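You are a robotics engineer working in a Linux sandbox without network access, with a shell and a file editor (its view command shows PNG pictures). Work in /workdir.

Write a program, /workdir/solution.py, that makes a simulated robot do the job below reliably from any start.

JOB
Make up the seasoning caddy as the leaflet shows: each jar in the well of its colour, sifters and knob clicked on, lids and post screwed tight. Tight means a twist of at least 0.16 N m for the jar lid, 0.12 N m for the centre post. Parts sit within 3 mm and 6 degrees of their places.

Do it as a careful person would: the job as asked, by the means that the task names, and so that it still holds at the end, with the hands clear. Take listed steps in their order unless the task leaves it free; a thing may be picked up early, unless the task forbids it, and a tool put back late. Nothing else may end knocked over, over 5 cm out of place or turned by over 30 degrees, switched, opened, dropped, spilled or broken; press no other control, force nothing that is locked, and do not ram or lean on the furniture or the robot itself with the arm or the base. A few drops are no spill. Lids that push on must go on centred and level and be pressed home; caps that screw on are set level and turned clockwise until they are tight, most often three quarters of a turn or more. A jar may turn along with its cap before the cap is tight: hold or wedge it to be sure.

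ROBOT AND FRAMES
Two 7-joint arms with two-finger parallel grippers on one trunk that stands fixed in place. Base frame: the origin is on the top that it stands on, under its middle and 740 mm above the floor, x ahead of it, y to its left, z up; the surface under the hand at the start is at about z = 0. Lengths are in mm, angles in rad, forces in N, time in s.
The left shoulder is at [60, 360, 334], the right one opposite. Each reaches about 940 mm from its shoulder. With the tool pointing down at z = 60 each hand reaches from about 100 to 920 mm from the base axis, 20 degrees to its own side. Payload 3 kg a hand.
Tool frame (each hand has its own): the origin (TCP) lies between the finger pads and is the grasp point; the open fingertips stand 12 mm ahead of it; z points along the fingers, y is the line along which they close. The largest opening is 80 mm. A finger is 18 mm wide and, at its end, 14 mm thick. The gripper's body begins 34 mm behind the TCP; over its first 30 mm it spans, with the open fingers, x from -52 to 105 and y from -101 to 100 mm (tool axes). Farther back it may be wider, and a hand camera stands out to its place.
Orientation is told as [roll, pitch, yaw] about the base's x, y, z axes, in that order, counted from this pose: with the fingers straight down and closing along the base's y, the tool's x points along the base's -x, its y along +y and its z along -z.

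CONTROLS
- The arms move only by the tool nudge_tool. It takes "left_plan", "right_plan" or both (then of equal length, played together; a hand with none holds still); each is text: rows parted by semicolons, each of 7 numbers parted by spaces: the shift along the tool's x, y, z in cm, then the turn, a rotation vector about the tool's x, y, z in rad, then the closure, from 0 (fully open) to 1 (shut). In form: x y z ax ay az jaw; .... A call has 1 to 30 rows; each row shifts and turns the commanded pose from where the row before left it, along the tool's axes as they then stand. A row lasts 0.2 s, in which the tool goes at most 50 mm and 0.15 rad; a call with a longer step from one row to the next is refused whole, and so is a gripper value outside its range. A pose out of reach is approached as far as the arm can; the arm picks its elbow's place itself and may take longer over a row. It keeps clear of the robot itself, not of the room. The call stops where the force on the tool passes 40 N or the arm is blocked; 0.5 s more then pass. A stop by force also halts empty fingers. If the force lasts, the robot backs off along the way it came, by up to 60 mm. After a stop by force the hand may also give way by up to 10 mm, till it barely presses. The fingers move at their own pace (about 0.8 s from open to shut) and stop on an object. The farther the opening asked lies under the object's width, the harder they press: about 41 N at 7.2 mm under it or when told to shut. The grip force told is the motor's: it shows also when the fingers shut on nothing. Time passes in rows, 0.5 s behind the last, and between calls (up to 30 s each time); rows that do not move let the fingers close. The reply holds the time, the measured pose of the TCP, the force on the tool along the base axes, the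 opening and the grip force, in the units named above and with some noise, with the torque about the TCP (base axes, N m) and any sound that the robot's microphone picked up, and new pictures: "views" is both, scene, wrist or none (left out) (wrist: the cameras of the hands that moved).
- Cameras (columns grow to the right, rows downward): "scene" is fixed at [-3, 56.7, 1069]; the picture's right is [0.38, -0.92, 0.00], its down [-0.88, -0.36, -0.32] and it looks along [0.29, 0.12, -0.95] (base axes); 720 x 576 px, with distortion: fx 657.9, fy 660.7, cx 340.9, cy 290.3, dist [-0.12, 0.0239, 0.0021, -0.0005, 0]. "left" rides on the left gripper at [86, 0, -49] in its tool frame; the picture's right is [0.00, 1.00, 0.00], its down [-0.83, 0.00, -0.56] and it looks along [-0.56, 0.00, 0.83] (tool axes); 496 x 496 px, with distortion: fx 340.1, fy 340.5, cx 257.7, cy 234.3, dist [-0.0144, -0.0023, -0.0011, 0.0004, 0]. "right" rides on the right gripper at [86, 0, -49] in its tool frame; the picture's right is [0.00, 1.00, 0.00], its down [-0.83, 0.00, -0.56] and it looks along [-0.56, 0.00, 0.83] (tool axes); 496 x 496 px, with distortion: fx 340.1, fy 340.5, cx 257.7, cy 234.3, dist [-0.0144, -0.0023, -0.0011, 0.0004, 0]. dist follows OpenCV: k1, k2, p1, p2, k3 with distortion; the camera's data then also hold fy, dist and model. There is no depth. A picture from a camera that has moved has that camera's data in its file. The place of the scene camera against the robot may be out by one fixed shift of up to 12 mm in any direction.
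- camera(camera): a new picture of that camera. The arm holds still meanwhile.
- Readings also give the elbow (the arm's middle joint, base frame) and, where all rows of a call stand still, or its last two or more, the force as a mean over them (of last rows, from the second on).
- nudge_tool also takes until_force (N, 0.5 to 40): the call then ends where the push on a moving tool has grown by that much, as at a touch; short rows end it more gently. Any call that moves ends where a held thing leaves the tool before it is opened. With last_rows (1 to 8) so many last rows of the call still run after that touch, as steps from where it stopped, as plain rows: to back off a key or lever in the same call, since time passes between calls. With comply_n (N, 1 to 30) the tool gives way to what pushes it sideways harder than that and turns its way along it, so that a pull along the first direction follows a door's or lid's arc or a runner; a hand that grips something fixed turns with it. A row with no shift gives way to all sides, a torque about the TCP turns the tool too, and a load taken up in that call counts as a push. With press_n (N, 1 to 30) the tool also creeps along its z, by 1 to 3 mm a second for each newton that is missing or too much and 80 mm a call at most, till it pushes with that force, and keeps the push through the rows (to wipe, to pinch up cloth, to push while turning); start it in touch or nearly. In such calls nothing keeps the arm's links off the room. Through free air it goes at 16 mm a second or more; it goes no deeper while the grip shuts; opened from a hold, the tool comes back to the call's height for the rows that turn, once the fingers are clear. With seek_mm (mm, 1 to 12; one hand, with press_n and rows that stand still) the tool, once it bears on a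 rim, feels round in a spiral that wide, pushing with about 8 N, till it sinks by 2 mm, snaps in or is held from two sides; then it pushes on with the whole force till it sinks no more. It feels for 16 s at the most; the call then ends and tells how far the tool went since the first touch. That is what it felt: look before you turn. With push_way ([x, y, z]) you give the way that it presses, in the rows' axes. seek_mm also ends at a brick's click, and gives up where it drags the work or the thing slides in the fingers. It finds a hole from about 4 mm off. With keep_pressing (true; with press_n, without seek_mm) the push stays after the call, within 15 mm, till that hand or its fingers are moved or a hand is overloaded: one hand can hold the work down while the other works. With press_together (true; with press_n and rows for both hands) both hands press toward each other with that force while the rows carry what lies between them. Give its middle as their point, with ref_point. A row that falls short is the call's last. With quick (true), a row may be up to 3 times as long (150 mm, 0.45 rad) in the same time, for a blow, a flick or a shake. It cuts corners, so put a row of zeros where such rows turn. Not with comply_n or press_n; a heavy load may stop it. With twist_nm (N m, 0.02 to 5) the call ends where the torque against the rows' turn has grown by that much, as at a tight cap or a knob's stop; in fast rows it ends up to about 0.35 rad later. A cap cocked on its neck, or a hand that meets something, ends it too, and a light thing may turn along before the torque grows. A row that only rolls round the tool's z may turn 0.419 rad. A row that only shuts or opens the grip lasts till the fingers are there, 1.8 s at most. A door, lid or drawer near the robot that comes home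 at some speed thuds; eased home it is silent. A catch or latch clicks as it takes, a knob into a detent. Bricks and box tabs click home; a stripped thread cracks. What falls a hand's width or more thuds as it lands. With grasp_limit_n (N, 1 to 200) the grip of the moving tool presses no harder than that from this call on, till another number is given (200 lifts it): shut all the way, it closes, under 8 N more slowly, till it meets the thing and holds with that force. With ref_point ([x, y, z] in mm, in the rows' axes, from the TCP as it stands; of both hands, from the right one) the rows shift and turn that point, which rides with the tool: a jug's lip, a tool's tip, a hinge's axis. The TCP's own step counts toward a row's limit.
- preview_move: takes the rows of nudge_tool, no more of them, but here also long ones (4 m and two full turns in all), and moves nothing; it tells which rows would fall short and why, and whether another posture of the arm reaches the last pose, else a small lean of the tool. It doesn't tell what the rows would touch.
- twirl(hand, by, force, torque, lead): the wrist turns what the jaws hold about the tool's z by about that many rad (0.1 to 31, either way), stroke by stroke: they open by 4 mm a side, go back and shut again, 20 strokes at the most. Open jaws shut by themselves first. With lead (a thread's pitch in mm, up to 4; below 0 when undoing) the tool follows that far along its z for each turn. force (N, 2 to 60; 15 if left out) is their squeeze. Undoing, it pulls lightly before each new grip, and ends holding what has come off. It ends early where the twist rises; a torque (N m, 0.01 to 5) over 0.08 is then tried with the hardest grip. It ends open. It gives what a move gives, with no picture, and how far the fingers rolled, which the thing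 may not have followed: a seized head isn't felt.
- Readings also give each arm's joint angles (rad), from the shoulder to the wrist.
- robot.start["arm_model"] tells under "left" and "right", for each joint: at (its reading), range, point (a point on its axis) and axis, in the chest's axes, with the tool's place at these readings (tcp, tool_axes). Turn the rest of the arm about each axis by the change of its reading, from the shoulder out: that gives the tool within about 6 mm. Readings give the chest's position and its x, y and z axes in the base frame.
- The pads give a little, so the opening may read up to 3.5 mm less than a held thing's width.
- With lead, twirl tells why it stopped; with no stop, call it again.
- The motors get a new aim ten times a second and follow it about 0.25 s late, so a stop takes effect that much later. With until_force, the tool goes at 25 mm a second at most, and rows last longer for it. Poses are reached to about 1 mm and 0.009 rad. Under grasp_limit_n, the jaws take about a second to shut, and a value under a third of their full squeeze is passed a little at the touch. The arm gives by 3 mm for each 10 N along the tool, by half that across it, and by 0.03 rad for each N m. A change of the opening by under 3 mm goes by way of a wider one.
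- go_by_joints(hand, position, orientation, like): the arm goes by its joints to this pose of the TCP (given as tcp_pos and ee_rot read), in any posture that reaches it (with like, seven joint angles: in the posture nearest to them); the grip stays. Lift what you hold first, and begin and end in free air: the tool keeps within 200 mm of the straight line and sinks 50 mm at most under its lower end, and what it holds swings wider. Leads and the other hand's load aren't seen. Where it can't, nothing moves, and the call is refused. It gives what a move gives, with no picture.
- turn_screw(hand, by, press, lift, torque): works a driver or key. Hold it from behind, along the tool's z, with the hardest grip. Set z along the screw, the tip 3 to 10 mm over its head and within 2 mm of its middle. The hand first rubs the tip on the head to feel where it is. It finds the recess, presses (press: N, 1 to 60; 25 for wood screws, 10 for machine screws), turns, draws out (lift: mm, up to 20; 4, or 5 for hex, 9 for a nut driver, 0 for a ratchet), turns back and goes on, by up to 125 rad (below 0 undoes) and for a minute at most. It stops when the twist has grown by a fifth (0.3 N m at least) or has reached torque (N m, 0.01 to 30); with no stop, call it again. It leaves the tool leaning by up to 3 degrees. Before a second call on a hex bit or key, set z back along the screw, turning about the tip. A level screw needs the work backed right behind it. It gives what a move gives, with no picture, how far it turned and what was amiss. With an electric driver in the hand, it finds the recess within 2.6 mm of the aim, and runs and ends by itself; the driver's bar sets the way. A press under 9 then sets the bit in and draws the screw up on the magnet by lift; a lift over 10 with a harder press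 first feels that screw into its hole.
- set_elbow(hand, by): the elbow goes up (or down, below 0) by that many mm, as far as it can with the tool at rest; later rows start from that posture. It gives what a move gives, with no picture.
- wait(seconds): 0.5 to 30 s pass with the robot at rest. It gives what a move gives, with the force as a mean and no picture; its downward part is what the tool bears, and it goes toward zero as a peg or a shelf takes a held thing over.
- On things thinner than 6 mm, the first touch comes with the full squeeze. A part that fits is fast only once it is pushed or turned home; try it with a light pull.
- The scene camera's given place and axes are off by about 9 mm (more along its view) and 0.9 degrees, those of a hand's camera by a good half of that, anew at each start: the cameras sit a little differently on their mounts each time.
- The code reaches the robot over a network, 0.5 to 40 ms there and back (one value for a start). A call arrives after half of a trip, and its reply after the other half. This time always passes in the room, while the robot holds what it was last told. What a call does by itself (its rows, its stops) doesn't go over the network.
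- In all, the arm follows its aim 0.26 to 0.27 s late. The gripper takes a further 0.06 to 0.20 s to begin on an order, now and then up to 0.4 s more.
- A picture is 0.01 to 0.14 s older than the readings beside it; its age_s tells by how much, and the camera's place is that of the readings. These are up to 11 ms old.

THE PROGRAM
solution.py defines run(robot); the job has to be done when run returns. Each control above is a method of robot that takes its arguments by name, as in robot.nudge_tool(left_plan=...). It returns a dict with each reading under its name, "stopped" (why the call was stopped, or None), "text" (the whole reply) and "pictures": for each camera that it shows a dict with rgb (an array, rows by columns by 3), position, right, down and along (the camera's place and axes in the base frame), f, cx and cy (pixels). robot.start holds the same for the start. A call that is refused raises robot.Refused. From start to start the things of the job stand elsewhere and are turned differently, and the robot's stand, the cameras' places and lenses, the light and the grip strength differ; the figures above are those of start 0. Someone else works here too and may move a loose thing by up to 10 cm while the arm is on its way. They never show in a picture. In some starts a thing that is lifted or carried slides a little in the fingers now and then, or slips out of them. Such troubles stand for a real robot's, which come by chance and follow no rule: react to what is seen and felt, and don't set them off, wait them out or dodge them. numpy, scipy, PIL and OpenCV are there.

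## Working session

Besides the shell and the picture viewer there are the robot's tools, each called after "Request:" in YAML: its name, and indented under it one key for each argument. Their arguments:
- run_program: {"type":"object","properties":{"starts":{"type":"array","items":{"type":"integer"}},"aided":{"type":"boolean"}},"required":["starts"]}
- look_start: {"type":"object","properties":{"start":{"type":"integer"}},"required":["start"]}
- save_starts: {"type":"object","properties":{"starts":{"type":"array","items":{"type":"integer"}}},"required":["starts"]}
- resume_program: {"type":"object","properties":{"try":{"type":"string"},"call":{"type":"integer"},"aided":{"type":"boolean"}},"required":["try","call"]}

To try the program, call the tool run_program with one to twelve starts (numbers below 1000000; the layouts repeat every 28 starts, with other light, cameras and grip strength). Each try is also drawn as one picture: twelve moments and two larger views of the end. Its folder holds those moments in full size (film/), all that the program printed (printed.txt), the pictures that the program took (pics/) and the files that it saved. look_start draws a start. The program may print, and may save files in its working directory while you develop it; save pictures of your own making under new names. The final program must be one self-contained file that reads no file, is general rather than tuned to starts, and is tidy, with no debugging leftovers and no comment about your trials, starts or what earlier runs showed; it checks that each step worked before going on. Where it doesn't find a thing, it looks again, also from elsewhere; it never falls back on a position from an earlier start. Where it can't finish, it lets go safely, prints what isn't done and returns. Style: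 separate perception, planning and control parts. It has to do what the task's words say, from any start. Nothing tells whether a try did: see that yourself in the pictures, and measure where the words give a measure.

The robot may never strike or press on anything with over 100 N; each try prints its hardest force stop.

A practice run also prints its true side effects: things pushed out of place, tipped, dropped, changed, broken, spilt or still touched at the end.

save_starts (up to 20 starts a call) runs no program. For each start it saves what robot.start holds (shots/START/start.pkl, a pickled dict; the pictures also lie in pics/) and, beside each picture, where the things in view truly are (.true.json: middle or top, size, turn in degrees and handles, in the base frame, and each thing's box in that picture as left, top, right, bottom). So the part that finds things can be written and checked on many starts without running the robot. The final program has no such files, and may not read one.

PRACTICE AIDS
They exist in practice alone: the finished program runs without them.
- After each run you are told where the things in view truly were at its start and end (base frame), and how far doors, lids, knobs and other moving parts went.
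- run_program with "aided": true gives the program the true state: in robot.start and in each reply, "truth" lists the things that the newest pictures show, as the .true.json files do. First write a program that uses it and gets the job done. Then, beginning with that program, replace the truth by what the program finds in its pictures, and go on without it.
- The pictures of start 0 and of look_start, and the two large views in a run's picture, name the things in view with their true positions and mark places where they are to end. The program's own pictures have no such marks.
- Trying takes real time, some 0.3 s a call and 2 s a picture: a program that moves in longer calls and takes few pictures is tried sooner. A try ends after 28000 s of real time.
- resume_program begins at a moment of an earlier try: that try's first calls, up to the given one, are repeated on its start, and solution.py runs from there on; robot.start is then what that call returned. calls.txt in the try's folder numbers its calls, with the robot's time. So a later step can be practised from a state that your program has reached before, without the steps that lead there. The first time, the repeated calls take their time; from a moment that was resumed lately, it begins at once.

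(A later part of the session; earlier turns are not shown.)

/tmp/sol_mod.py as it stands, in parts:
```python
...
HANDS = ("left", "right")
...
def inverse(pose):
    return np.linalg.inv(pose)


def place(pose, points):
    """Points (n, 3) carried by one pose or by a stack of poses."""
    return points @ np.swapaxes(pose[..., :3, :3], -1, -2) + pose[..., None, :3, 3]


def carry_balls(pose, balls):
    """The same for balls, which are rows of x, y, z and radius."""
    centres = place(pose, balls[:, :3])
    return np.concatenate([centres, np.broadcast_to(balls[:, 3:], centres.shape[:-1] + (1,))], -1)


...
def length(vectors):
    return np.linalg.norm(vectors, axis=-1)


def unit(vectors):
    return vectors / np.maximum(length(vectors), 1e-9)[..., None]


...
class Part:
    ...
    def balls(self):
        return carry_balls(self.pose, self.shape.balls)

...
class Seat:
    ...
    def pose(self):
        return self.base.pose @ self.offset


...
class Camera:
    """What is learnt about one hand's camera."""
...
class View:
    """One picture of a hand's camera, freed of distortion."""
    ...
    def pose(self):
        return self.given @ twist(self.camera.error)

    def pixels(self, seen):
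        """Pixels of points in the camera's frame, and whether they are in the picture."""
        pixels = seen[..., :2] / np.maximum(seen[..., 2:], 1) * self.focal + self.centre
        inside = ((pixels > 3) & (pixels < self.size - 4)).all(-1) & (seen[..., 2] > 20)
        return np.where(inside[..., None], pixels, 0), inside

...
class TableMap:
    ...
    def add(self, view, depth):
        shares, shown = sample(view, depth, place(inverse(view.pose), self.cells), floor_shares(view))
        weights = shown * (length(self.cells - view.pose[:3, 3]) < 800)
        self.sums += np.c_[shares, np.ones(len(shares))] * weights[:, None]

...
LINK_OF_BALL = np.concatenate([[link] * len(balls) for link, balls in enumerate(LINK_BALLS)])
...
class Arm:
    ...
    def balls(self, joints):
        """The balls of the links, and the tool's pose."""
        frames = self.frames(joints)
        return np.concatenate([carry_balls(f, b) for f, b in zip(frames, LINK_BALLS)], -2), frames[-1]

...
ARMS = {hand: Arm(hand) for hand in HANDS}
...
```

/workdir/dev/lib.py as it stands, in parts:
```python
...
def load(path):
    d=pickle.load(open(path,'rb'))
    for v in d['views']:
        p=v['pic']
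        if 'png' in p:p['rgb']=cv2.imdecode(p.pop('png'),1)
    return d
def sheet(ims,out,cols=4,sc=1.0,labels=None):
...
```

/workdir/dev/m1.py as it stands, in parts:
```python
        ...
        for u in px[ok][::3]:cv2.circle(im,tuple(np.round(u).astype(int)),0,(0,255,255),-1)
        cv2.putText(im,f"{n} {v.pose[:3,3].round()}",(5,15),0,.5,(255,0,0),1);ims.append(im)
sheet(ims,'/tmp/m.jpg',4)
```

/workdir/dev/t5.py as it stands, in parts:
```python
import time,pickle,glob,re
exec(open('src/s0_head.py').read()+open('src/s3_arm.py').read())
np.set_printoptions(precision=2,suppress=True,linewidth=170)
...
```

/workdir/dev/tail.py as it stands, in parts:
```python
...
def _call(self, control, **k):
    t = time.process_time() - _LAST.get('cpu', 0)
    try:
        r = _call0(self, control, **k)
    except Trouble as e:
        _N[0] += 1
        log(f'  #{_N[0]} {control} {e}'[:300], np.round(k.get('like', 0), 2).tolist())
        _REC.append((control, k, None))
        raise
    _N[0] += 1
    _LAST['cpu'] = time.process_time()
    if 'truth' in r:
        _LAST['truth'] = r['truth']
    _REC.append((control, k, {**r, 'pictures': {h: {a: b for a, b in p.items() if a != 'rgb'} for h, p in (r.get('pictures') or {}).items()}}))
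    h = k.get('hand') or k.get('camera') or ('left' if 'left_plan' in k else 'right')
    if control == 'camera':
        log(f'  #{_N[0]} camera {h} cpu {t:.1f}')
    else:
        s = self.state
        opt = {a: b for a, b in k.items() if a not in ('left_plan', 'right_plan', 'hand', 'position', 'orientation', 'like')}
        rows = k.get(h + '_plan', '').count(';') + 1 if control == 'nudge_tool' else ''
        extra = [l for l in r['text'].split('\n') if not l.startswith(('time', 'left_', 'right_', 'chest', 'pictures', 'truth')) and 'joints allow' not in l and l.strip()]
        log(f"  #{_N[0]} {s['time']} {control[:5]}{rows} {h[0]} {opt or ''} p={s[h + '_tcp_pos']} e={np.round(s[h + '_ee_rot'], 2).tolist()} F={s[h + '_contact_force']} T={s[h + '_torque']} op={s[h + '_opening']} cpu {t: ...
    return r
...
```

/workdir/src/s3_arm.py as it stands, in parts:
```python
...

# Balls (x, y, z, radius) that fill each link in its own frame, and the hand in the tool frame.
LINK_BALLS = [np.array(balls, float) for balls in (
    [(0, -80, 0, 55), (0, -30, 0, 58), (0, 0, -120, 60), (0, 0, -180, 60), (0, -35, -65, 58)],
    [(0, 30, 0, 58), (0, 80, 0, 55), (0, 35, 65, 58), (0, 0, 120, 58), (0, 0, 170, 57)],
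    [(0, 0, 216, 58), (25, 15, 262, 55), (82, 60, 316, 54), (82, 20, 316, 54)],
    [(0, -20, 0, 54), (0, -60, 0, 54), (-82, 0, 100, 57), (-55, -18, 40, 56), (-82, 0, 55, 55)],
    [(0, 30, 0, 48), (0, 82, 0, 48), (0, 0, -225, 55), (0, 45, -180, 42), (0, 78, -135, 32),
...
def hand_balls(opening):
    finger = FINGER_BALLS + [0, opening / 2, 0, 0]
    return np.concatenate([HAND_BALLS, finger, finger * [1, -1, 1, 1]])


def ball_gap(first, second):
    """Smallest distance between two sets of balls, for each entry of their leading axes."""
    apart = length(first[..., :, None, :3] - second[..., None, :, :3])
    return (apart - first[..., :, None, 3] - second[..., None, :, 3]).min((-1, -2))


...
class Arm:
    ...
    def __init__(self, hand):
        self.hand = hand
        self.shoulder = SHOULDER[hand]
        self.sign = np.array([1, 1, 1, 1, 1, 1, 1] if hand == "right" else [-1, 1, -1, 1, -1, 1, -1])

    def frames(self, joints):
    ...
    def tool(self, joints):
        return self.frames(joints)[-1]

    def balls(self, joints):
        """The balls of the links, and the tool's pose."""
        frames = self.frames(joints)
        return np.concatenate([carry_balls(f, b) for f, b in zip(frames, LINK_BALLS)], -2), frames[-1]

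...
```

```bash
cd /workdir; grep -n "" runs/014_start24/log.txt | sed -n '/ADVANCE/,$p' | cut -d: -f2- | sed 's/ T=\[[^]]*\]//; s/ cpu 0\.[0-4]//; s/; the commanded.*//' | cut -c1-200 | awk 'NR>=48 && NR<=150' | grep -v camera
```

```text
MOVE yellow jar left from [276.  624.   55.7] to seat [287.6 142.    9.6] cost 1.8
  #96 203.7 go_by l  p=[275.7, 635.6, 132.0] e=[-0.0, 0.2, 1.57] F=[-0.5, 1.0, 1.2] op=58.7 cpu 4.7
CONFIRM yellow jar True grades [0.25, 0.34] moved [-1.6  0.2 -0.1] at [274.4 624.2  55.6] err [-0.6  0.2 -0.4] tilt 0:0
  #98 207.7 nudge16 l {'until_force': 5} p=[274.0, 623.2, 77.3] e=[0.0, 0.2, 1.56] F=[-0.6, -0.4, 0.0] op=58.7
  #99 208.8 nudge1 l  p=[274.0, 623.3, 77.4] e=[0.0, 0.2, 1.56] F=[-0.9, 0.4, 0.3] op=43.4
HELD yellow jar grade 0.48 change [-0.3 -0.   0.3  0.1 -0.4 -0.1] given err [-0.   0.2 -0.4] tilt 0:0 seen err [ 0.   0.6 -0.8] tilt 0:0
  #101 210.3 nudge4 l  p=[274.3, 623.3, 119.6] e=[0.0, 0.2, 1.56] F=[-0.1, -1.1, -1.0] op=43.4
  #102 212.3 go_by l  p=[273.9, 623.7, 224.6] e=[0.0, 0.2, 1.56] F=[-0.5, 0.8, -0.7] op=43.4 cpu 0.8
  #103 214.8 go_by l  p=[386.9, 383.4, 233.3] e=[0.0, 0.19, 0.63] F=[0.1, 0.4, -1.0] op=43.4
  #104 217.3 go_by l  p=[287.4, 141.9, 226.7] e=[0.0, 0.2, -0.31] F=[1.1, -0.5, -0.3] op=43.4
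  #105 218.6 go_by l  p=[288.1, 141.8, 121.7] e=[-0.0, 0.2, -0.31] F=[0.2, -0.3, -0.8] op=43.4
HELD yellow jar grade 0.44 change [0.1 0.1 0.3 0.  0.1 0.2] given err [ 0.4 -0.7 -0.5] tilt 1:0 seen err [ 0.2 -0.7 -0.7] tilt 1:0
CONFIRM caddy True grades [0.65, 0.73] moved [ 0.1 -0.1  0.2] at [310.  210.3  19.8] err [ 0.   0.3 -0.2] tilt 0:0
  #107 219.8 go_by l  p=[286.7, 141.9, 104.1] e=[-0.0, 0.2, -0.31] F=[0.5, -0.3, -0.7] op=43.4
  #108 220.6 go_by l  p=[286.7, 142.2, 103.8] e=[-0.0, 0.2, -0.31] F=[-0.9, 0.4, -1.0] op=43.4
  #109 224.6 nudge20 l {'until_force': 6} p=[287.1, 142.3, 79.6] e=[0.0, 0.2, -0.31] F=[-0.5, -0.5, 0.0] op=43.4 stopped in row 18 (left hand): the force on the tool changed by as much as was asked
LOWERED to 0.3
  #110 225.6 nudge1 l  p=[287.1, 142.3, 79.6] e=[0.0, 0.2, -0.31] F=[-0.2, 0.2, -0.5] op=58.5
  #111 227.2 nudge5 l  p=[297.2, 138.8, 133.9] e=[0.0, 0.21, -0.31] F=[0.0, 0.0, -0.1] op=58.5
ADVANCE jar at call 111
MOVE blue jar left from [333.1 437.4  54.3] to table [372. 624.   8.] cost 2.0
  #112 232.8 go_by l  p=[297.2, 139.0, 169.4] e=[0.0, 0.21, -0.31] F=[-0.5, -0.1, -0.3] op=58.5 cpu 4.7
  #113 234.5 go_by l  p=[361.7, 286.9, 151.0] e=[0.0, 0.18, -0.08] F=[0.5, -0.1, 0.4] op=58.5
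  #114 236.2 go_by l  p=[343.0, 439.7, 130.6] e=[-0.0, 0.19, 0.17] F=[-0.4, -0.2, 0.7] op=58.5
CONFIRM blue jar True grades [0.56, 0.49, 0.62, 0.48] moved [ 0.2 -0.1  0.3] at [333.3 437.4  54.6] err [ 0.3  0.4 -1.4] tilt 0:0
  #116 240.1 nudge15 l {'until_force': 5} p=[333.1, 437.2, 76.1] e=[-0.0, 0.2, 0.16] F=[0.3, -0.2, 0.2] op=58.5
  #117 241.8 nudge1 l  p=[333.1, 437.2, 76.1] e=[-0.0, 0.19, 0.16] F=[-0.4, -0.4, 0.1] op=43.6
HELD blue jar grade 0.5 change [ 0.2  0.1 -0.5 -0.2 -0.4 -0. ] given err [ 0.4  0.2 -1.4] tilt 0:0 seen err [ 0.4  0.3 -0.9] tilt 0:0
  #119 243.3 nudge4 l  p=[333.1, 437.3, 118.6] e=[0.0, 0.2, 0.16] F=[-0.1, 0.0, -1.0] op=43.6
  #120 245.3 go_by l  p=[333.0, 437.0, 293.1] e=[-0.0, 0.2, 0.17] F=[-0.2, -0.4, -1.8] op=43.6
  #121 247.3 go_by l  p=[372.1, 624.5, 120.6] e=[-0.0, 0.2, 0.0] F=[-0.3, -0.1, -0.8] op=43.6
HELD blue jar grade 0.33 change [-0.1 -0.   0.  -0.2 -1.2 -0.5] given err [ 0.2  0.6 -0.4] tilt 0:0 seen err [ 0.8  0.7 -0.5] tilt 1:0
  #123 248.9 go_by l  p=[373.6, 624.7, 94.7] e=[0.0, 0.21, -0.0] F=[-2.8, -1.9, 20.0] op=42.4
RECOVER the left arm did not arrive: None
  #124 250.4 wait r {'seconds': 1.0} p=[119.2, -695.3, 469.5] e=[0.0, 0.0, -1.4] F=[0.2, -0.4, -0.2] op=80.0
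  #125 251.6 go_by l  p=[371.7, 623.9, 118.5] e=[-0.0, 0.22, -0.0] F=[0.2, -1.0, -1.2] op=42.6
HELD blue jar grade -0.13 change [-3.4 -0.2  2.7  1.1  2.3 -0.8] given err [ 1.   1.  17.4] tilt 0:2 seen err [ 2.9  0.4 14.1] tilt 2:2
  #127 252.7 go_by l  p=[369.9, 624.3, 94.1] e=[0.02, 0.17, -0.02] F=[-0.5, -1.4, 8.1] op=42.6
  #128 253.4 go_by l  p=[369.9, 624.7, 94.1] e=[0.02, 0.17, -0.02] F=[0.3, -2.0, 7.6] op=42.6
  #129 254.6 nudge22 l {'until_force': 4} p=[370.0, 624.5, 94.1] e=[0.02, 0.17, -0.02] F=[-0.2, 0.4, 0.3] op=42.6 stopped in row 3 (left hand): the force on the tool changed by as much as was asked
LOWERED to 13.6
  #130 255.9 nudge4 l  p=[369.4, 624.6, 136.0] e=[0.01, 0.18, -0.02] F=[-0.9, -0.2, -1.3] op=42.6
RECOVER the left arm did not arrive: None
  #131 257.5 wait r {'seconds': 1.0} p=[119.2, -695.1, 469.8] e=[0.0, 0.0, -1.4] F=[0.2, 1.0, 0.2] op=80.0
  #132 258.9 go_by l  p=[368.7, 624.3, 240.3] e=[0.01, 0.18, -0.02] F=[0.1, 0.6, -0.7] op=42.6
  #133 260.7 go_by l  p=[497.1, 687.9, 114.3] e=[0.01, 0.18, -0.03] F=[0.4, -1.1, -0.7] op=42.6
HELD blue jar grade -0.22 change [ 0.2 -0.1 -1.3 -0.5 -1.9  0.3] given err [ 3.3  0.8 14. ] tilt 0:1 seen err [ 4.1  0.8 15.5] tilt 2:1
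  #135 261.9 go_by l  p=[496.7, 688.3, 86.5] e=[0.0, 0.21, -0.02] F=[-0.3, -0.3, -1.6] op=42.7 stops so far: 1, the hardest at 40 N stopped (left hand): the force on the tool passed its limit at 40 N 
RECOVER the left arm did not arrive: None
  #136 263.4 wait r {'seconds': 1.0} p=[119.1, -695.1, 469.8] e=[0.0, 0.0, -1.4] F=[-0.2, 0.8, -0.3] op=80.0 stops so far: 1, the hardest at 40 N
  #137 264.4 go_by l  p=[497.1, 688.2, 113.6] e=[0.0, 0.21, -0.02] F=[0.8, -0.9, -0.1] op=42.7 stops so far: 1, the hardest at 40 N
HELD blue jar grade -0.24 change [ 1.3 -0.1 -1.3 -0.7 -1.7 -0.1] given err [ 4.4 -0.  14.7] tilt 0:2 seen err [ 4.1  0.2 16.3] tilt 2:2
  #139 265.5 go_by l  p=[499.0, 688.7, 86.1] e=[-0.0, 0.24, -0.02] F=[-2.5, -2.9, 15.5] op=43.0 stops so far: 1, the hardest at 40 N
RECOVER the left arm did not arrive: None
  #140 267.0 wait r {'seconds': 1.0} p=[119.1, -695.3, 469.6] e=[0.0, 0.0, -1.4] F=[0.3, 0.5, -0.2] op=80.0 stops so far: 1, the hardest at 40 N
  #141 268.1 go_by l  p=[497.5, 688.7, 111.6] e=[-0.0, 0.24, -0.02] F=[-0.3, 0.5, -0.3] op=43.1 stops so far: 1, the hardest at 40 N
HELD blue jar grade -0.09 change [ 0.3 -0.  -0.9  0.1  0.1 -0.4] given err [ 4.9  1.5 15.2] tilt 1:5 seen err [ 4.7  1.5 16.2] tilt 1:5
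  #143 269.1 go_by l  p=[498.4, 688.9, 84.7] e=[0.0, 0.23, -0.02] F=[-2.1, -0.8, 11.8] op=43.5 stops so far: 1, the hardest at 40 N
  #144 269.9 go_by l  p=[498.6, 689.0, 84.6] e=[0.0, 0.23, -0.02] F=[-1.3, -0.6, 12.3] op=43.5 stops so far: 1, the hardest at 40 N
  #145 271.0 nudge23 l {'until_force': 4} p=[498.8, 689.1, 84.8] e=[-0.0, 0.24, -0.02] F=[-0.9, 0.0, 2.6] op=43.5 stops so far: 1, the hardest at 40 N stopped in row 3 (left hand): the force on the to
LOWERED to 15.2
  #146 272.4 nudge4 l  p=[497.9, 688.3, 127.2] e=[-0.01, 0.24, -0.02] F=[0.6, -0.2, -0.8] op=43.5 stops so far: 1, the hardest at 40 N
RECOVER the left arm did not arrive: None
  #147 273.9 wait r {'seconds': 1.0} p=[119.3, -695.1, 469.8] e=[0.0, 0.0, -1.4] F=[-0.4, 0.4, 0.7] op=80.0 stops so far: 1, the hardest at 40 N
  #148 275.5 go_by l  p=[497.9, 688.9, 302.6] e=[-0.01, 0.25, -0.02] F=[0.3, 0.3, -0.8] op=43.5 stops so far: 1, the hardest at 40 N
  #149 276.9 go_by l  p=[618.4, 576.0, 112.0] e=[-0.01, 0.24, -0.02] F=[-0.2, -0.3, -0.6] op=43.5 stops so far: 1, the hardest at 40 N
HELD blue jar grade -0.25 change [ 0.5 -0.5 -1.5 -1.  -0.  -0.3] given err [ 4.8  0.7 13.6] tilt 1:4 seen err [ 4.7  0.6 15.2] tilt 1:4
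  #151 278.1 go_by l  p=[618.2, 577.1, 92.6] e=[-0.02, 0.24, -0.02] F=[0.2, 0.3, -0.2] op=43.5 the left forearm leant on something, up to 28 N stops so far: 2, the hardest at 40 N stopped (left hand):
RECOVER the left arm did not arrive: None
  #152 279.6 wait r {'seconds': 1.0} p=[119.0, -695.2, 469.6] e=[0.0, 0.0, -1.4] F=[0.3, 0.3, 0.6] op=80.0 stops so far: 2, the hardest at 40 N
  #153 280.6 go_by l  p=[617.7, 577.1, 109.6] e=[-0.03, 0.24, -0.02] F=[0.3, -0.3, -0.7] op=43.5 stops so far: 2, the hardest at 40 N
HELD blue jar grade -0.21 change [-0.6 -0.2 -0.1 -0.1  0.  -0.1] given err [ 4.9  1.3 15.8] tilt 0:5 seen err [ 5.5  1.2 15.8] tilt 0:5
  #155 281.7 go_by l  p=[618.9, 577.7, 89.4] e=[-0.03, 0.24, -0.02] F=[0.7, 0.3, -1.0] op=43.5 the left forearm leant on something, up to 18 N stops so far: 3, the hardest at 40 N stopped (left hand):
RECOVER the left arm did not arrive: None
  #156 283.3 wait r {'seconds': 1.0} p=[118.9, -695.3, 469.6] e=[0.0, 0.0, -1.4] F=[-0.2, 0.9, 0.1] op=80.0 the left forearm leant on something, up to 5 N stops so far: 3, the hardest at 40 N
  #157 284.5 go_by l  p=[617.9, 577.2, 110.5] e=[-0.03, 0.24, -0.02] F=[0.3, -0.8, -1.0] op=43.5 the left forearm leant on something, up to 5 N stops so far: 3, the hardest at 40 N
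HELD blue jar grade -0.21 change [-0.1 -0.1 -0.3  0.6  0.  -0.2] given err [ 5.1  0.4 15.7] tilt 0:5 seen err [ 5.2  0.2 16. ] tilt 1:5
  #159 285.7 go_by l  p=[617.8, 576.6, 89.6] e=[-0.04, 0.24, -0.02] F=[-0.4, 0.5, -1.0] op=43.5 the left forearm leant on something, up to 31 N stops so far: 4, the hardest at 40 N stopped (left hand)
RECOVER the left arm did not arrive: None
  #160 287.2 wait r {'seconds': 1.0} p=[119.0, -695.2, 469.7] e=[0.0, -0.0, -1.4] F=[-0.3, 0.2, 0.0] op=80.0 stops so far: 4, the hardest at 40 N
  #161 288.3 go_by l  p=[617.6, 576.5, 110.4] e=[-0.03, 0.24, -0.02] F=[-0.5, 0.4, -1.2] op=43.5 stops so far: 4, the hardest at 40 N
HELD blue jar grade -0.23 change [ 0.9 -0.2 -1.2  0.4 -0.6 -0.4] given err [ 4.8  0.7 15.6] tilt 0:5 seen err [ 4.3  0.5 17.1] tilt 1:5
  #163 289.5 go_by l  p=[619.6, 577.8, 90.1] e=[-0.03, 0.25, -0.02] F=[-0.4, 0.3, -2.1] op=43.5 the left forearm leant on something, up to 22 N stops so far: 5, the hardest at 40 N stopped (left hand)
RECOVER the left arm did not arrive: None
  #164 291.0 wait r {'seconds': 1.0} p=[118.9, -695.3, 469.6] e=[0.0, 0.0, -1.4] F=[-0.8, -0.5, -0.2] op=80.0 the left forearm leant on something, up to 6 N stops so far: 5, the hardest at 40 N
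  #165 292.1 go_by l  p=[618.5, 576.9, 108.3] e=[-0.02, 0.25, -0.03] F=[0.3, 0.0, -1.2] op=43.5 the left forearm leant on something, up to 6 N stops so far: 5, the hardest at 40 N
HELD blue jar grade -0.11 change [-0.5 -0.2  0.1 -0.1  0.2  0. ] given err [ 4.   0.9 16.9] tilt 0:6 seen err [ 4.4  0.8 16.7] tilt 0:6
  #167 293.2 go_by l  p=[620.7, 577.5, 90.5] e=[-0.02, 0.25, -0.02] F=[-0.6, -0.4, -0.2] op=43.5 the left forearm leant on something, up to 21 N stops so far: 6, the hardest at 40 N stopped (left hand
```

View /workdir/runs/014_start24/film.png

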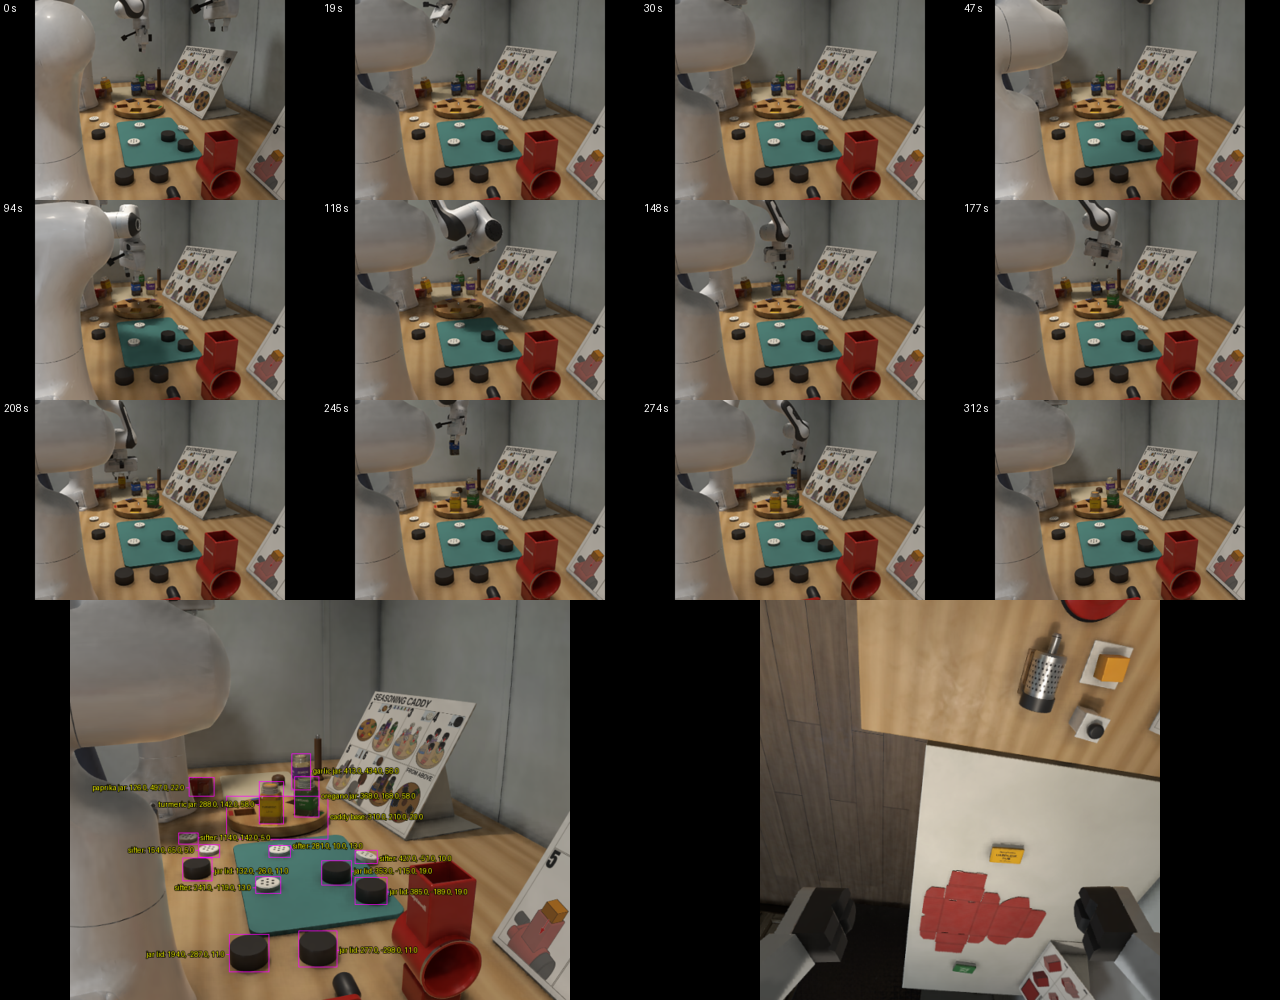

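```bash
cd /workdir; grep -h -B1 "RECOVER.*otherwise\|RECOVER.*not where" runs/014_start2[35]/log.txt | grep CONF | cut -c1-170 | head -20; echo; grep -h -B1 "refused" runs/014_start2[356]/log.txt | grep -v "RECOVER\|^--" | sed 's/ F=.*//; s/go_by_joints go_by_joints was refused: it found no way there; nothing moved/REF/' | cut -c1-150 | head -36; echo; for s in 23 25 26; do grep -h HELD runs/014_start$s/log.txt | sed 's/.*given err//; s/seen.*//' | tr -d '\n' | cut -c1-900; echo; done
python - <<'EOF'
from dev.rec import *
r=rec('014_start24');s=r['rec'][150][2];q=np.array(s['left_joint angles']);print(q);b,_=ARMS['left'].balls(q);print(b[LINK_OF_BALL>=3].round(0));print(r['check'][0]['walls'])
L=r['check'][0]['leaflets'];print(L[L[:,1]>-300].min(0),L[L[:,1]>-300].max(0))
EOF
```

```text
CONFIRM green jar True grades [0.51, 0.37] moved [-0.2  0.6 -1.4] at [107.8 696.6  46.3] err [-0.2 -0.4 -1.7] tilt 0:0
CONFIRM blue jar True grades [0.43, 0.23] moved [-0.  -1.3 -1.8] at [468.  534.7  45.9] err [-0.  -0.3 -2.1] tilt 0:0
CONFIRM green jar True grades [0.42, 0.34] moved [ 0.  -0.7 -1.6] at [332.  559.3  54.1] err [ 0.  -0.7 -1.9] tilt 0:0
CONFIRM green jar True grades [0.52, 0.45] moved [-1.2 -0.8 -1.3] at [458.8 671.2  46.4] err [-0.2 -0.8 -1.6] tilt 0:0
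CONFIRM blue jar True grades [0.39, 0.31] moved [ 0.6 -0.5 -0.9] at [532.6 503.5  46.8] err [-0.4 -0.5 -1.2] tilt 0:0
CONFIRM blue jar True grades [0.44, 0.37] moved [-0.3  0.5 -0.9] at [531.7 504.5  46.8] err [-0.3 -0.5 -1.2] tilt 0:0
CONFIRM green jar True grades [0.46, 0.36] moved [ 0.5 -0.3 -1.1] at [460.5 671.7  46.6] err [-0.5 -0.3 -1.4] tilt 0:0
CONFIRM green jar True grades [0.46, 0.34] moved [-0.1 -0.9 -1.1] at [459.9 671.1  46.6] err [-0.1  0.1 -1.4] tilt 0:0
CONFIRM blue jar True grades [0.43, 0.36] moved [ 0.1 -0.3 -0.9] at [532.1 503.7  46.8] err [ 0.1 -0.3 -1.2] tilt 0:0
CONFIRM red jar True grades [0.63, 0.33] moved [ 1.3 -1.  -1.6] at [517.3 591.   46.1] err [ 0.3 -0.  -1.9] tilt 0:0
CONFIRM blue jar True grades [0.18, 0.0] moved [ 0.4 -0.8 -0.7] at [380.4 519.2  55. ] err [-0.6  1.2 -1. ] tilt 2:0
CONFIRM blue jar True grades [0.11, 0.0] moved [ 0.1 -0.7  0.5] at [380.1 519.3  56.2] err [0.1 1.3 0.2] tilt 1:0
CONFIRM red jar True grades [0.61, 0.36] moved [-0.2  1.1 -1.6] at [515.8 593.1  46.1] err [-0.2  1.1 -1.9] tilt 0:0
CONFIRM red jar True grades [0.61, 0.33] moved [-0.2  0.1 -1.8] at [515.8 592.1  45.9] err [-0.2  1.1 -2.1] tilt 0:0
CONFIRM blue jar False grades [0.03, -0.05] moved [0. 0. 0.] at [380.1 519.3  56.2] err [0.1 1.3 0.2] tilt 1:0
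CONFIRM green jar True grades [0.56, 0.32] moved [ 0.3 -0.4 -2. ] at [628.3 511.6  45.7] err [-0.7  0.6 -2.3] tilt 0:0
CONFIRM red jar True grades [0.62, 0.34] moved [-0.4  0.  -1.6] at [507.6 592.   46.1] err [-0.4  1.  -1.9] tilt 0:0
CONFIRM red jar True grades [0.59, 0.4] moved [-0.4  0.8 -1.5] at [475.6 656.8  46.2] err [-0.4  0.8 -1.8] tilt 0:0
CONFIRM green jar True grades [0.56, 0.35] moved [-1.  -0.3 -1.8] at [627.  511.7  45.9] err [-1.   0.7 -2.1] tilt 0:0
CONFIRM red jar True grades [0.58, 0.27] moved [-0.6  0.1 -1.9] at [475.4 656.1  45.8] err [-0.6  0.1 -2.2] tilt 0:0

  #163 329.6 go_by l  p=[474.3, 314.2, 792.5] e=[1.52, -1.16, -1.62]
  #164 REF [1.26, -0.31, -1.09, 2.48, -1.82, -0.2, 0.25]
  #226 441.9 go_by l  p=[588.6, 397.7, 423.2] e=[0.79, -0.37, -0.98]
  #227 REF [0.78, -0.9, -0.64, 2.44, -1.85, 0.02, 0.09]
  #314 586.6 go_by l  p=[589.2, 676.5, 430.1] e=[-1.03, -0.13, 1.94]
  #315 REF [-1.36, 0.05, 1.39, 2.43, 2.18, -0.27, -0.27]
  #331 614.6 go_by l  p=[624.5, 627.6, 523.5] e=[0.5, -1.12, -0.05]
  #332 REF [-0.78, -0.42, 1.06, 2.5, 1.55, -0.31, -0.49]
  #333 REF [-0.21, 0.36, 0.01, 2.23, -0.01, 0.55, 1.37]
  #71 149.4 go_by l  p=[609.6, 299.0, 437.9] e=[-0.53, -1.12, 0.12]
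  #72 REF [1.71, -0.01, -1.46, 2.61, -1.91, -0.46, 0.58]
  #96 206.1 go_by l  p=[561.4, 474.7, 363.7] e=[-0.12, -0.74, 0.7]
  #97 REF [0.63, 0.29, -2.01, 2.89, -2.53, -0.46, -2.87]
MOVE green jar left from [137.8 536.7  47.7] to seat [367.9  67.5   9.7] cost 4.1
  #98 REF [0.57, 0.34, -1.98, 2.91, -2.42, -0.48, -1.42]
MOVE green jar left from [137.8 536.7  47.7] to seat [367.9  67.5   9.7] cost 4.1
  #99 REF [0.57, 0.34, -1.98, 2.91, -2.42, -0.48, -1.42]
MOVE green jar left from [137.8 536.7  47.7] to seat [367.9  67.5   9.7] cost 4.1
  #100 REF [0.57, 0.34, -1.98, 2.91, -2.42, -0.48, -1.42]
MOVE green jar left from [137.8 536.7  47.7] to seat [367.9  67.5   9.7] cost 4.1
  #101 REF [0.57, 0.34, -1.98, 2.91, -2.42, -0.48, -1.42]
MOVE green jar left from [137.8 536.7  47.7] to seat [367.9  67.5   9.7] cost 4.1
  #102 REF [0.57, 0.34, -1.98, 2.91, -2.42, -0.48, -1.42]
MOVE green jar left from [137.8 536.7  47.7] to seat [367.9  67.5   9.7] cost 4.1
  #103 REF [0.57, 0.34, -1.98, 2.91, -2.42, -0.48, -1.42]
MOVE green jar left from [137.8 536.7  47.7] to seat [367.9  67.5   9.7] cost 4.1
  #104 REF [0.57, 0.34, -1.98, 2.91, -2.42, -0.48, -1.42]
MOVE green jar left from [137.8 536.7  47.7] to seat [367.9  67.5   9.7] cost 4.1
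  #105 REF [0.57, 0.34, -1.98, 2.91, -2.42, -0.48, -1.42]
MOVE green jar left from [137.8 536.7  47.7] to seat [367.9  67.5   9.7] cost 4.1
  #106 REF [0.57, 0.34, -1.98, 2.91, -2.42, -0.48, -1.42]
MOVE green jar left from [137.8 536.7  47.7] to seat [367.9  67.5   9.7] cost 4.1
  #107 REF [0.57, 0.34, -1.98, 2.91, -2.42, -0.48, -1.42]
MOVE green jar left from [137.8 536.7  47.7] to seat [367.9  67.5   9.7] cost 4.1
  #108 REF [0.57, 0.34, -1.98, 2.91, -2.42, -0.48, -1.42]
  #110 244.5 go_by l  p=[529.4, 560.1, 605.9] e=[0.79, 0.65, -1.57]

 [ 0.  -0.9 -0.4] tilt 0:0  [ 0.2 -0.3 -1.6] tilt 0:0  [-0.9  0.  -0.4] tilt 0:0  [ 0.2 -0.2 -2.1] tilt 0:0  [ 0.2 -0.6 -0.4] tilt 0:0  [ 0.7  0.2 -1.2] tilt 1:0  [-1.9 -0.1 -0.4] tilt 0:0  [-0.6 -0.6 -1.2] tilt 0:0  [ 0.1 -1.1 -0.4] tilt 0:0  [-0.4  0.1 -1.5] tilt 0:0  [-0.2 -0.2 -1.9] tilt 2:0  [-0.8 -0.  -1.4] tilt 1:2  [-0.7 -0.4 -0.4] tilt 0:0  [ 0.1  0.4 -1.2] tilt 0:0  [-0.1 -0.1 -1.3] tilt 0:0  [ 0.3 -0.5 -1.7] tilt 0:0  [-0.1 -0.  -1.9] tilt 0:0  [-0.3 -0.7 -0.7] tilt 0:0  [-0.2  0.3 -1.3] tilt 0:0  [-0.1  0.4 -1.8] tilt 0:0  [-0.3  0.3 -0.4] tilt 0:0  [-0.   0.  -1.3] tilt 0:0  [-0.4  0.3 -1.1] tilt 0:0  [ 0.2 -0.5 -1.3] tilt 0:1  [-0.7  0.4 -0.4] tilt 0:0  [-0.1 -0.  -1.8] tilt 0:0  [-0.5 -0.3 -1.2] tilt 0:0  [ 0.3  0.5 -1.7] tilt 0:0  [-0.3  0.1 -1.1] tilt 0:0  [ 0.2  0.3 -1.3] tilt 0:0  [-0.5 -0.2 -0.4] tilt 0:0  [ 0.2  0.1 -0.8] tilt 0:0  [-1.   0.1 -0.4] tilt 0:0  [-0.1 -0

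 [-0.1 -1.  -0.4] tilt 0:0  [ 0.8  0.2 -2.2] tilt 0:0  [ 0.8 -0.2 -2.2] tilt 0:0  [ 1.5  0.2 -1.3] tilt 0:0  [ 0.  -0.1 -0.4] tilt 0:0  [ 0.7  0.1 -1.2] tilt 0:0  [ 0.  -0.1 -0.4] tilt 0:0  [ 0.2  0.1 -2.6] tilt 1:0  [-0.7  0.2 -0.4] tilt 0:0  [ 0.5 -0.1 -2.4] tilt 0:0  [-0.1  0.3 -2.4] tilt 1:0  [-0.6  1.2 -2. ] tilt 1:1  [-0.2  0.4 -2.3] tilt 0:0  [-0.3  1.3 -2.4] tilt 0:0  [-0.2  0.5 -0.6] tilt 0:0  [-0.6  0.1 -1.9] tilt 0:0  [ 0.6  1.2 -1.9] tilt 1:0  [-0.6  1.1 -1.3] tilt 1:1  [ 0.5  0.4 -2.9] tilt 1:0  [ 0.3 -0.1 -2. ] tilt 1:1  [ 0.   0.8 -1.9] tilt 0:0  [-0.4  0.4 -1.7] tilt 0:0  [-0.1  1.1 -2. ] tilt 0:0  [-0.1  0.6 -2.8] tilt 1:0  [-0.3  0.4 -2.1] tilt 0:0  [-0.1  0.6 -1.7] tilt 1:1  [ 0.2  0.9 -1.7] tilt 0:0  [-0.   1.5 -1.6] tilt 0:0  [-0.4 -0.3 -2.1] tilt 1:0  [ 0.1  0.8 -1.2] tilt 1:1 

 [-0.5 -0.3 -0.4] tilt 0:1  [-0.8  0.3 -0.6] tilt 1:1  [-0.4 -0.  -0.1] tilt 1:1  [ 0.1  0.3 -0.5] tilt 0:0  [ 0.6 -0.4 -0.5] tilt 1:0 

[-0.35  0.59 -0.    1.83 -0.08  0.95 -0.32]
[[297. 426. 549.  54.]
 [311. 389. 549.  54.]
 [410. 489. 528.  57.]
 [360. 452. 555.  56.]
 [382. 479. 562.  55.]
 [577. 583. 316.  48.]
 [561. 633. 319.  48.]
 [447. 503. 484.  55.]
 [461. 556. 452.  42.]
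 [479. 598. 420.  32.]
 [501. 617. 391.  30.]
 [525. 630. 361.  32.]
 [588. 546. 314.  48.]
 [627. 568. 304.  45.]
 [676. 581. 331.  45.]
 [667. 580. 294.  45.]
 [659. 580. 260.  45.]
 [649. 579. 221.  45.]]
[  780.   840. -1300.]
[477.87  24.22   0.  ] [723.25 465.55 264.  ]
```

```bash
cd /workdir; python - <<'EOF'
from dev.rec import *
from dev.why import top
r=rec('014_start24');seen=set()
for x in r['rec']:
    for t in (x[2] or {}).get('truth',[]):
        if t['name'] not in NAME and t['name'] not in seen:seen.add(t['name']);print(t['name'],t['centre'],t['size'],t['yaw'])
print(r['rec'][150][2]['text'][-700:]);print(r['rec'][150][1]); print(r['rec'][148][2]['left_joint angles'],r['rec'][148][2]['left_elbow'],r['rec'][150][2]['left_elbow'])
EOF
ls runs/014_start24/film runs/014_start24/pics | tr '\n' ' ' | tail -c 400
```

```text
_joint angles: [-0.353, 0.595, -0.002, 1.829, -0.08, 0.948, -0.318]
left_elbow: [292.9, 445.0, 550.5]
right_tcp_pos: [119.0, -695.2, 469.6]
right_ee_rot: [0.002, 0.0, -1.396]
right_contact_force: [-0.1, 0.0, 0.6]
right_torque: [-0.02, -0.03, 0.01]
right_opening: 80.0
right_gripper_force: 0.0
right_joint angles: [-1.421, -0.691, 0.016, 2.356, 0.012, 1.478, -0.012]
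right_elbow: [43.1, -221.2, 630.2]
the left forearm leant on something, up to 28 N
chest position: [-0.0, 0.2, 334.2]
chest axes: [[1.0, 0.0, 0.0], [0.0, 1.0, 0.0], [0.0, 0.0, 1.0]]
stops so far: 2, the hardest at 40 N
stopped (left hand): the arm was blocked (forearm on something outside); the commanded pose is now the measured one
{'hand': 'left', 'position': [617.8382328655337, 576.9210267638805, 77.97457634392435], 'orientation': [-0.027091322786056582, 0.24054938112884172, -0.023283072280714266], 'like': [-0.347, 0.557, -0.003, 1.838, -0.091, 0.972, -0.312]}
[-0.347, 0.557, -0.003, 1.838, -0.091, 0.972, -0.312] [283.1, 441.8, 562.0] [292.9, 445.0, 550.5]
eft.json 142_left.png 147_left.json 147_left.png 151_left.json 151_left.png 160_left.json 160_left.png 164_left.json 164_left.png 168_left.json 168_left.png 177_left.json 177_left.png 181_left.json 181_left.png 185_left.json 185_left.png 189_left.json 189_left.png 194_left.json 194_left.png 198_left.json 198_left.png 202_left.json 202_left.png 206_left.json 206_left.png 210_left.json 210_left.png 
```

```bash
cd /workdir; python - <<'EOF'
from dev.rec import *
f='runs/014_start24';r=rec('014_start24')
def pics_of(folder):
    r=rec(folder);files=sorted(glob.glob(f'/workdir/runs/{folder}/pics/*.png'),key=lambda p:int(os.path.basename(p).split('_')[0]));return r,[p for p in files if not os.path.basename(p).startswith('000')]
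r,files=pics_of('014_start24');cams=[(i+1,x) for i,x in enumerate(r['rec']) if x[0]=='camera'];print(len(files),len(cams))
st=r['check'][0];L=st['leaflets'];ims=[]
for (n,x),fn in zip(cams,files):
    h=x[1]['camera'];p=dict(x[2]['pictures'][h]);p['rgb']=cv2.imread(fn)[...,::-1];v=View(p,Camera(*st['cams'][h]))
    P=np.array([600,500,200.])
    if v.pixels(place(inverse(v.pose),P[None]))[1][0] and h=='left' and n<60 or n in(150,):
        im=np.uint8(255*(v.rgb/255)**.6).copy();px,ok=v.pixels(place(inverse(v.pose),L))
        for u in px[ok]:cv2.circle(im,tuple(np.round(u).astype(int)),0,(0,255,255),-1)
        cv2.putText(im,f"{n} {v.pose[:3,3].round()}",(5,15),0,.5,(255,0,0),1);ims.append(im)
sheet(ims[:3]+ims[-1:],'/tmp/m.jpg',4)
EOF
ls runs/014_start24/film | tr '\n' ' '
```

```text
47 47
00_0s.png 01_19s.png 02_30s.png 03_47s.png 04_94s.png 05_118s.png 06_148s.png 07_177s.png 08_208s.png 09_245s.png 10_274s.png 11_312s.png 
```

View /tmp/m.jpg

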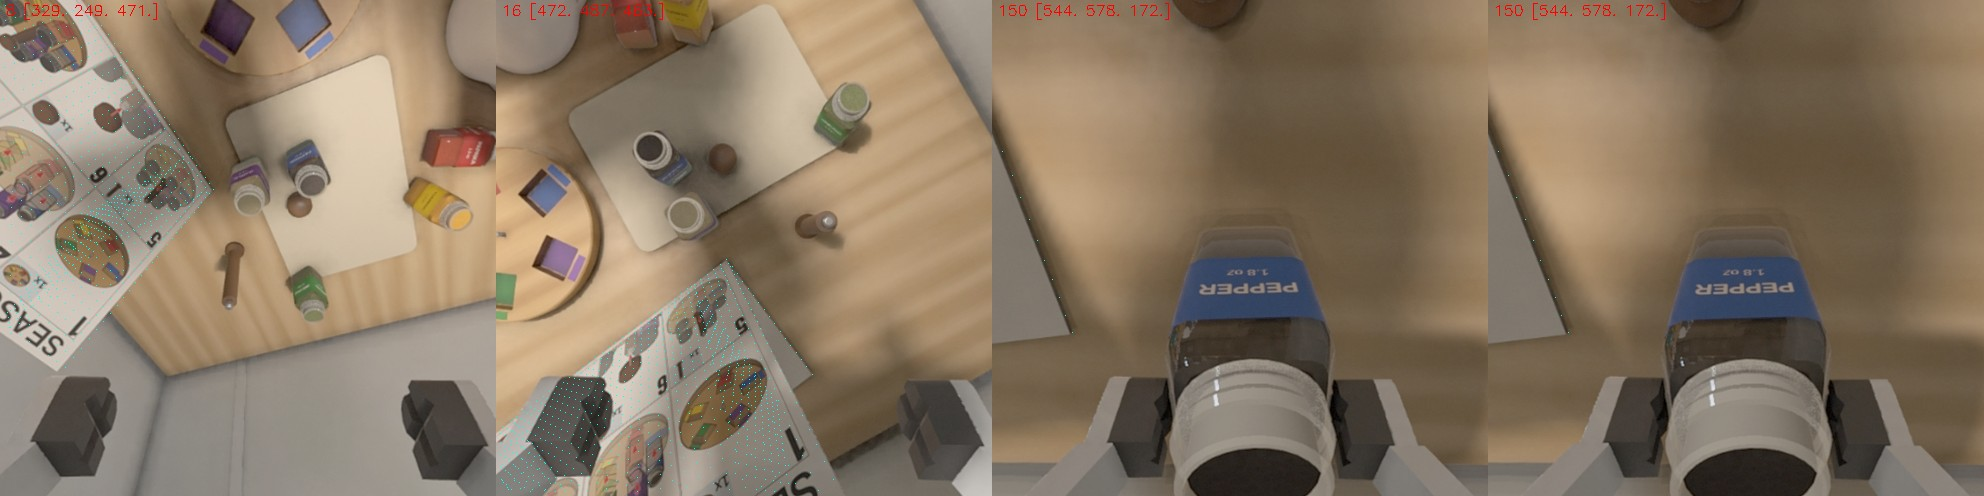

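```bash
cd /workdir; python - <<'EOF'
from dev.rec import *
ims=[]
for n in (0,3):
    s=pickle.load(open(f'shots/{n}/start.pkl','rb'));v=View(s['pictures']['scene'],Camera(np.eye(4)));im=v.rgb.copy()
    for h in HANDS:
        b,_=ARMS[h].balls(np.array(s[h+'_joint angles']));c=place(inverse(v.pose),b[:,:3]);px=c[:,:2]/c[:,2:]*v.focal+v.centre
        for u,z,r,l in zip(px,c[:,2],b[:,3],LINK_OF_BALL):
            if l>=2:cv2.circle(im,tuple(np.round(u).astype(int)),int(v.focal[0]*r/z),[(255,0,0),(0,255,0),(0,0,255),(255,0,255)][l-2],1)
    ims.append(im)
sheet(ims,'/tmp/m.jpg',2)
EOF
```

```text
(no output)
```

View /tmp/m.jpg

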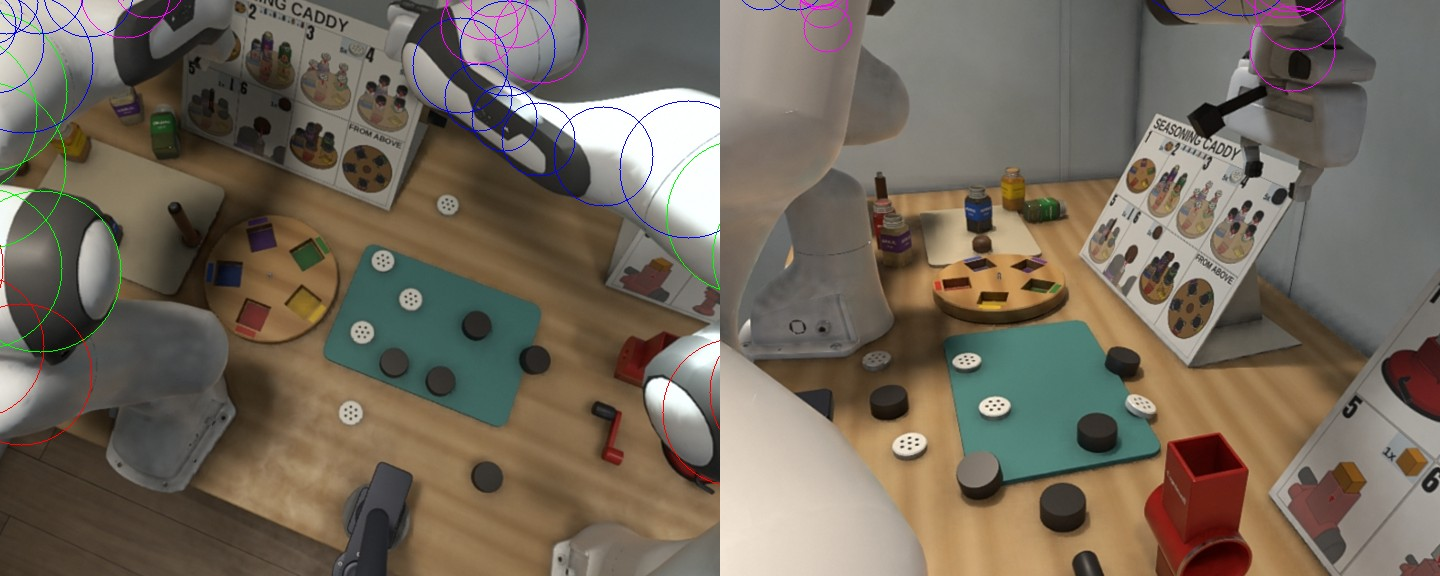

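```bash
cd /workdir; python - <<'EOF'
import re
p='src/s3_arm.py';s=open(p).read()
s=s.replace('''        self.sign = np.array([1, 1, 1, 1, 1, 1, 1] if hand == "right" else [-1, 1, -1, 1, -1, 1, -1])
''','''        mirror = 1 if hand == "right" else -1
        self.sign = np.array([mirror, 1, mirror, 1, mirror, 1, mirror])
        self.link_balls = [balls * [1, mirror, 1, 1] for balls in LINK_BALLS]
''').replace("zip(frames, LINK_BALLS)","zip(frames, self.link_balls)")
s=s.replace("# Balls (x, y, z, radius) that fill each link in its own frame, and the hand in the tool frame.","# Balls (x, y, z, radius) that fill each link of the right arm in its own frame, and the hand in the tool frame.")
open(p,'w').write(s)
EOF
cat > dev/j1.py <<'EOF'
from dev.rec import *
A=[];R=[]
for f in glob.glob('runs/01[3-9]_*/rec.pkl')+glob.glob('runs/0[2-9]*/rec.pkl'):
    r=rec(f.split('/')[1]);st=r['start']
    for c,k,rep in r['rec']:
        if c=='go_by_joints':
            h=k['hand'];q0=np.array(st[h+'_joint angles']);q=np.array(k['like'])
            (A if rep else R).append((h,q0,q,np.array(rep[h+'_joint angles']) if rep else None,f))
        if rep and 'left_tcp_pos' in rep:st=rep
def feats(h,q0,q):
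    P=np.linspace(q0,q,15);links,tool=ARMS[h].balls(P);hand=carry_balls(tool,hand_balls(80))
    t=tool[:,:3,3];d=unit(t[-1]-t[0]);off=length((t-t[0])-((t-t[0])@d)[:,None]*d).max();sink=min(t[0,2],t[-1,2])-t[:,2].min()
    return np.array([ball_gap(hand,links[:,LINK_OF_BALL<=1]).min(),ball_gap(links[:,LINK_OF_BALL>=4],links[:,LINK_OF_BALL<=1]).min(),ball_gap(hand,links[:,(LINK_OF_BALL>=2)&(LINK_OF_BALL<=4)]).min(),off,sink])
Q=np.array([a[2] for a in A]);print(len(A),len(R));print(np.percentile(Q,[0,1,99,100],0));print('like dev',np.percentile([abs(a[2]-a[3]).max() for a in A],[50,90,99,100]))
F=np.array([feats(*a[:3]) for a in A]);print(np.percentile(F,[0,1,5,99,100],0));seen=set()
for h,q0,q,_,f in R:
    if tuple(q) in seen:continue
    seen.add(tuple(q));print(f[5:16],h[0],q0,q,feats(h,q0,q).round())
EOF
python -m dev.j1
```

```text
893 21
[[-1.93 -1.21 -1.87  0.53 -2.72 -0.47 -3.38]
 [-1.47 -0.83 -0.78  1.11 -1.18 -0.06 -3.03]
 [ 1.36  1.21  1.27  2.95  1.19  1.96  1.64]
 [ 1.88  1.5   1.82  2.99  1.98  2.49  1.88]]
like dev [0.02 0.07 0.15 0.44]
[[ 35.17  44.48  11.65   0.     0.  ]
 [ 82.7   75.98  11.66   0.     0.  ]
 [111.66  90.22  11.79   0.     0.  ]
 [509.79 230.7   43.13 101.81  12.95]
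 [568.42 233.83  62.06 145.59  96.17]]
014_start25 l [ 0.97 -0.23 -1.13  2.42 -1.22 -0.49  0.95] [ 1.71 -0.01 -1.46  2.61 -1.91 -0.46  0.58] [153.  79.  16.  44.   0.]
013_start15 l [ 0.52  0.3  -0.02  2.32 -0.51  1.65 -0.27] [ 1.09 -0.03 -0.04  3.   -0.99  1.29 -0.15] [39. 46. 20. 11.  0.]
014_start23 l [ 0.38 -0.82 -0.25  2.27 -0.88  0.16  0.29] [ 1.26 -0.31 -1.09  2.48 -1.82 -0.2   0.25] [231. 121.  14.  74.   0.]
014_start23 l [ 0.16 -0.38 -0.29  2.52 -0.9   0.21 -0.17] [ 0.78 -0.9  -0.64  2.44 -1.85  0.02  0.09] [281. 139.  16.  26.   0.]
014_start23 l [-1.31 -0.11  0.9   2.18  1.58  0.03 -0.07] [-1.36  0.05  1.39  2.43  2.18 -0.27 -0.27] [192. 149.  19.  29.   0.]
014_start23 l [-0.94 -0.16  0.61  2.22  0.81 -0.15 -0.89] [-0.78 -0.42  1.06  2.5   1.55 -0.31 -0.49] [257. 141.  16.  31.   0.]
014_start23 l [-0.94 -0.16  0.61  2.22  0.81 -0.15 -0.89] [-0.21  0.36  0.01  2.23 -0.01  0.55  1.37] [386. 170.  15.  61.   0.]
013_start9/ l [-0.47 -0.62  0.04  2.81  0.03  0.96 -0.45] [ 0.05 -1.25  0.47  2.34  0.51  1.16 -0.71] [172. 102.  20. 111.   0.]
014_start26 l [ 1.5   0.39 -1.87  2.07 -2.72 -0.47 -3.04] [ 0.63  0.29 -2.01  2.89 -2.53 -0.46 -2.87] [ 26.  16.  51. 110.   0.]
014_start26 l [ 1.5   0.39 -1.87  2.07 -2.72 -0.47 -3.04] [ 0.57  0.34 -1.98  2.91 -2.42 -0.48 -1.42] [ 44.  15.  13. 108.   0.]
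014_start26 l [ 0.2  -0.65 -0.47  2.28 -0.86  0.6  -1.66] [-0.43 -1.17  0.22  2.38  0.05  1.15 -0.96] [276. 155.  12.  49.   0.]
```

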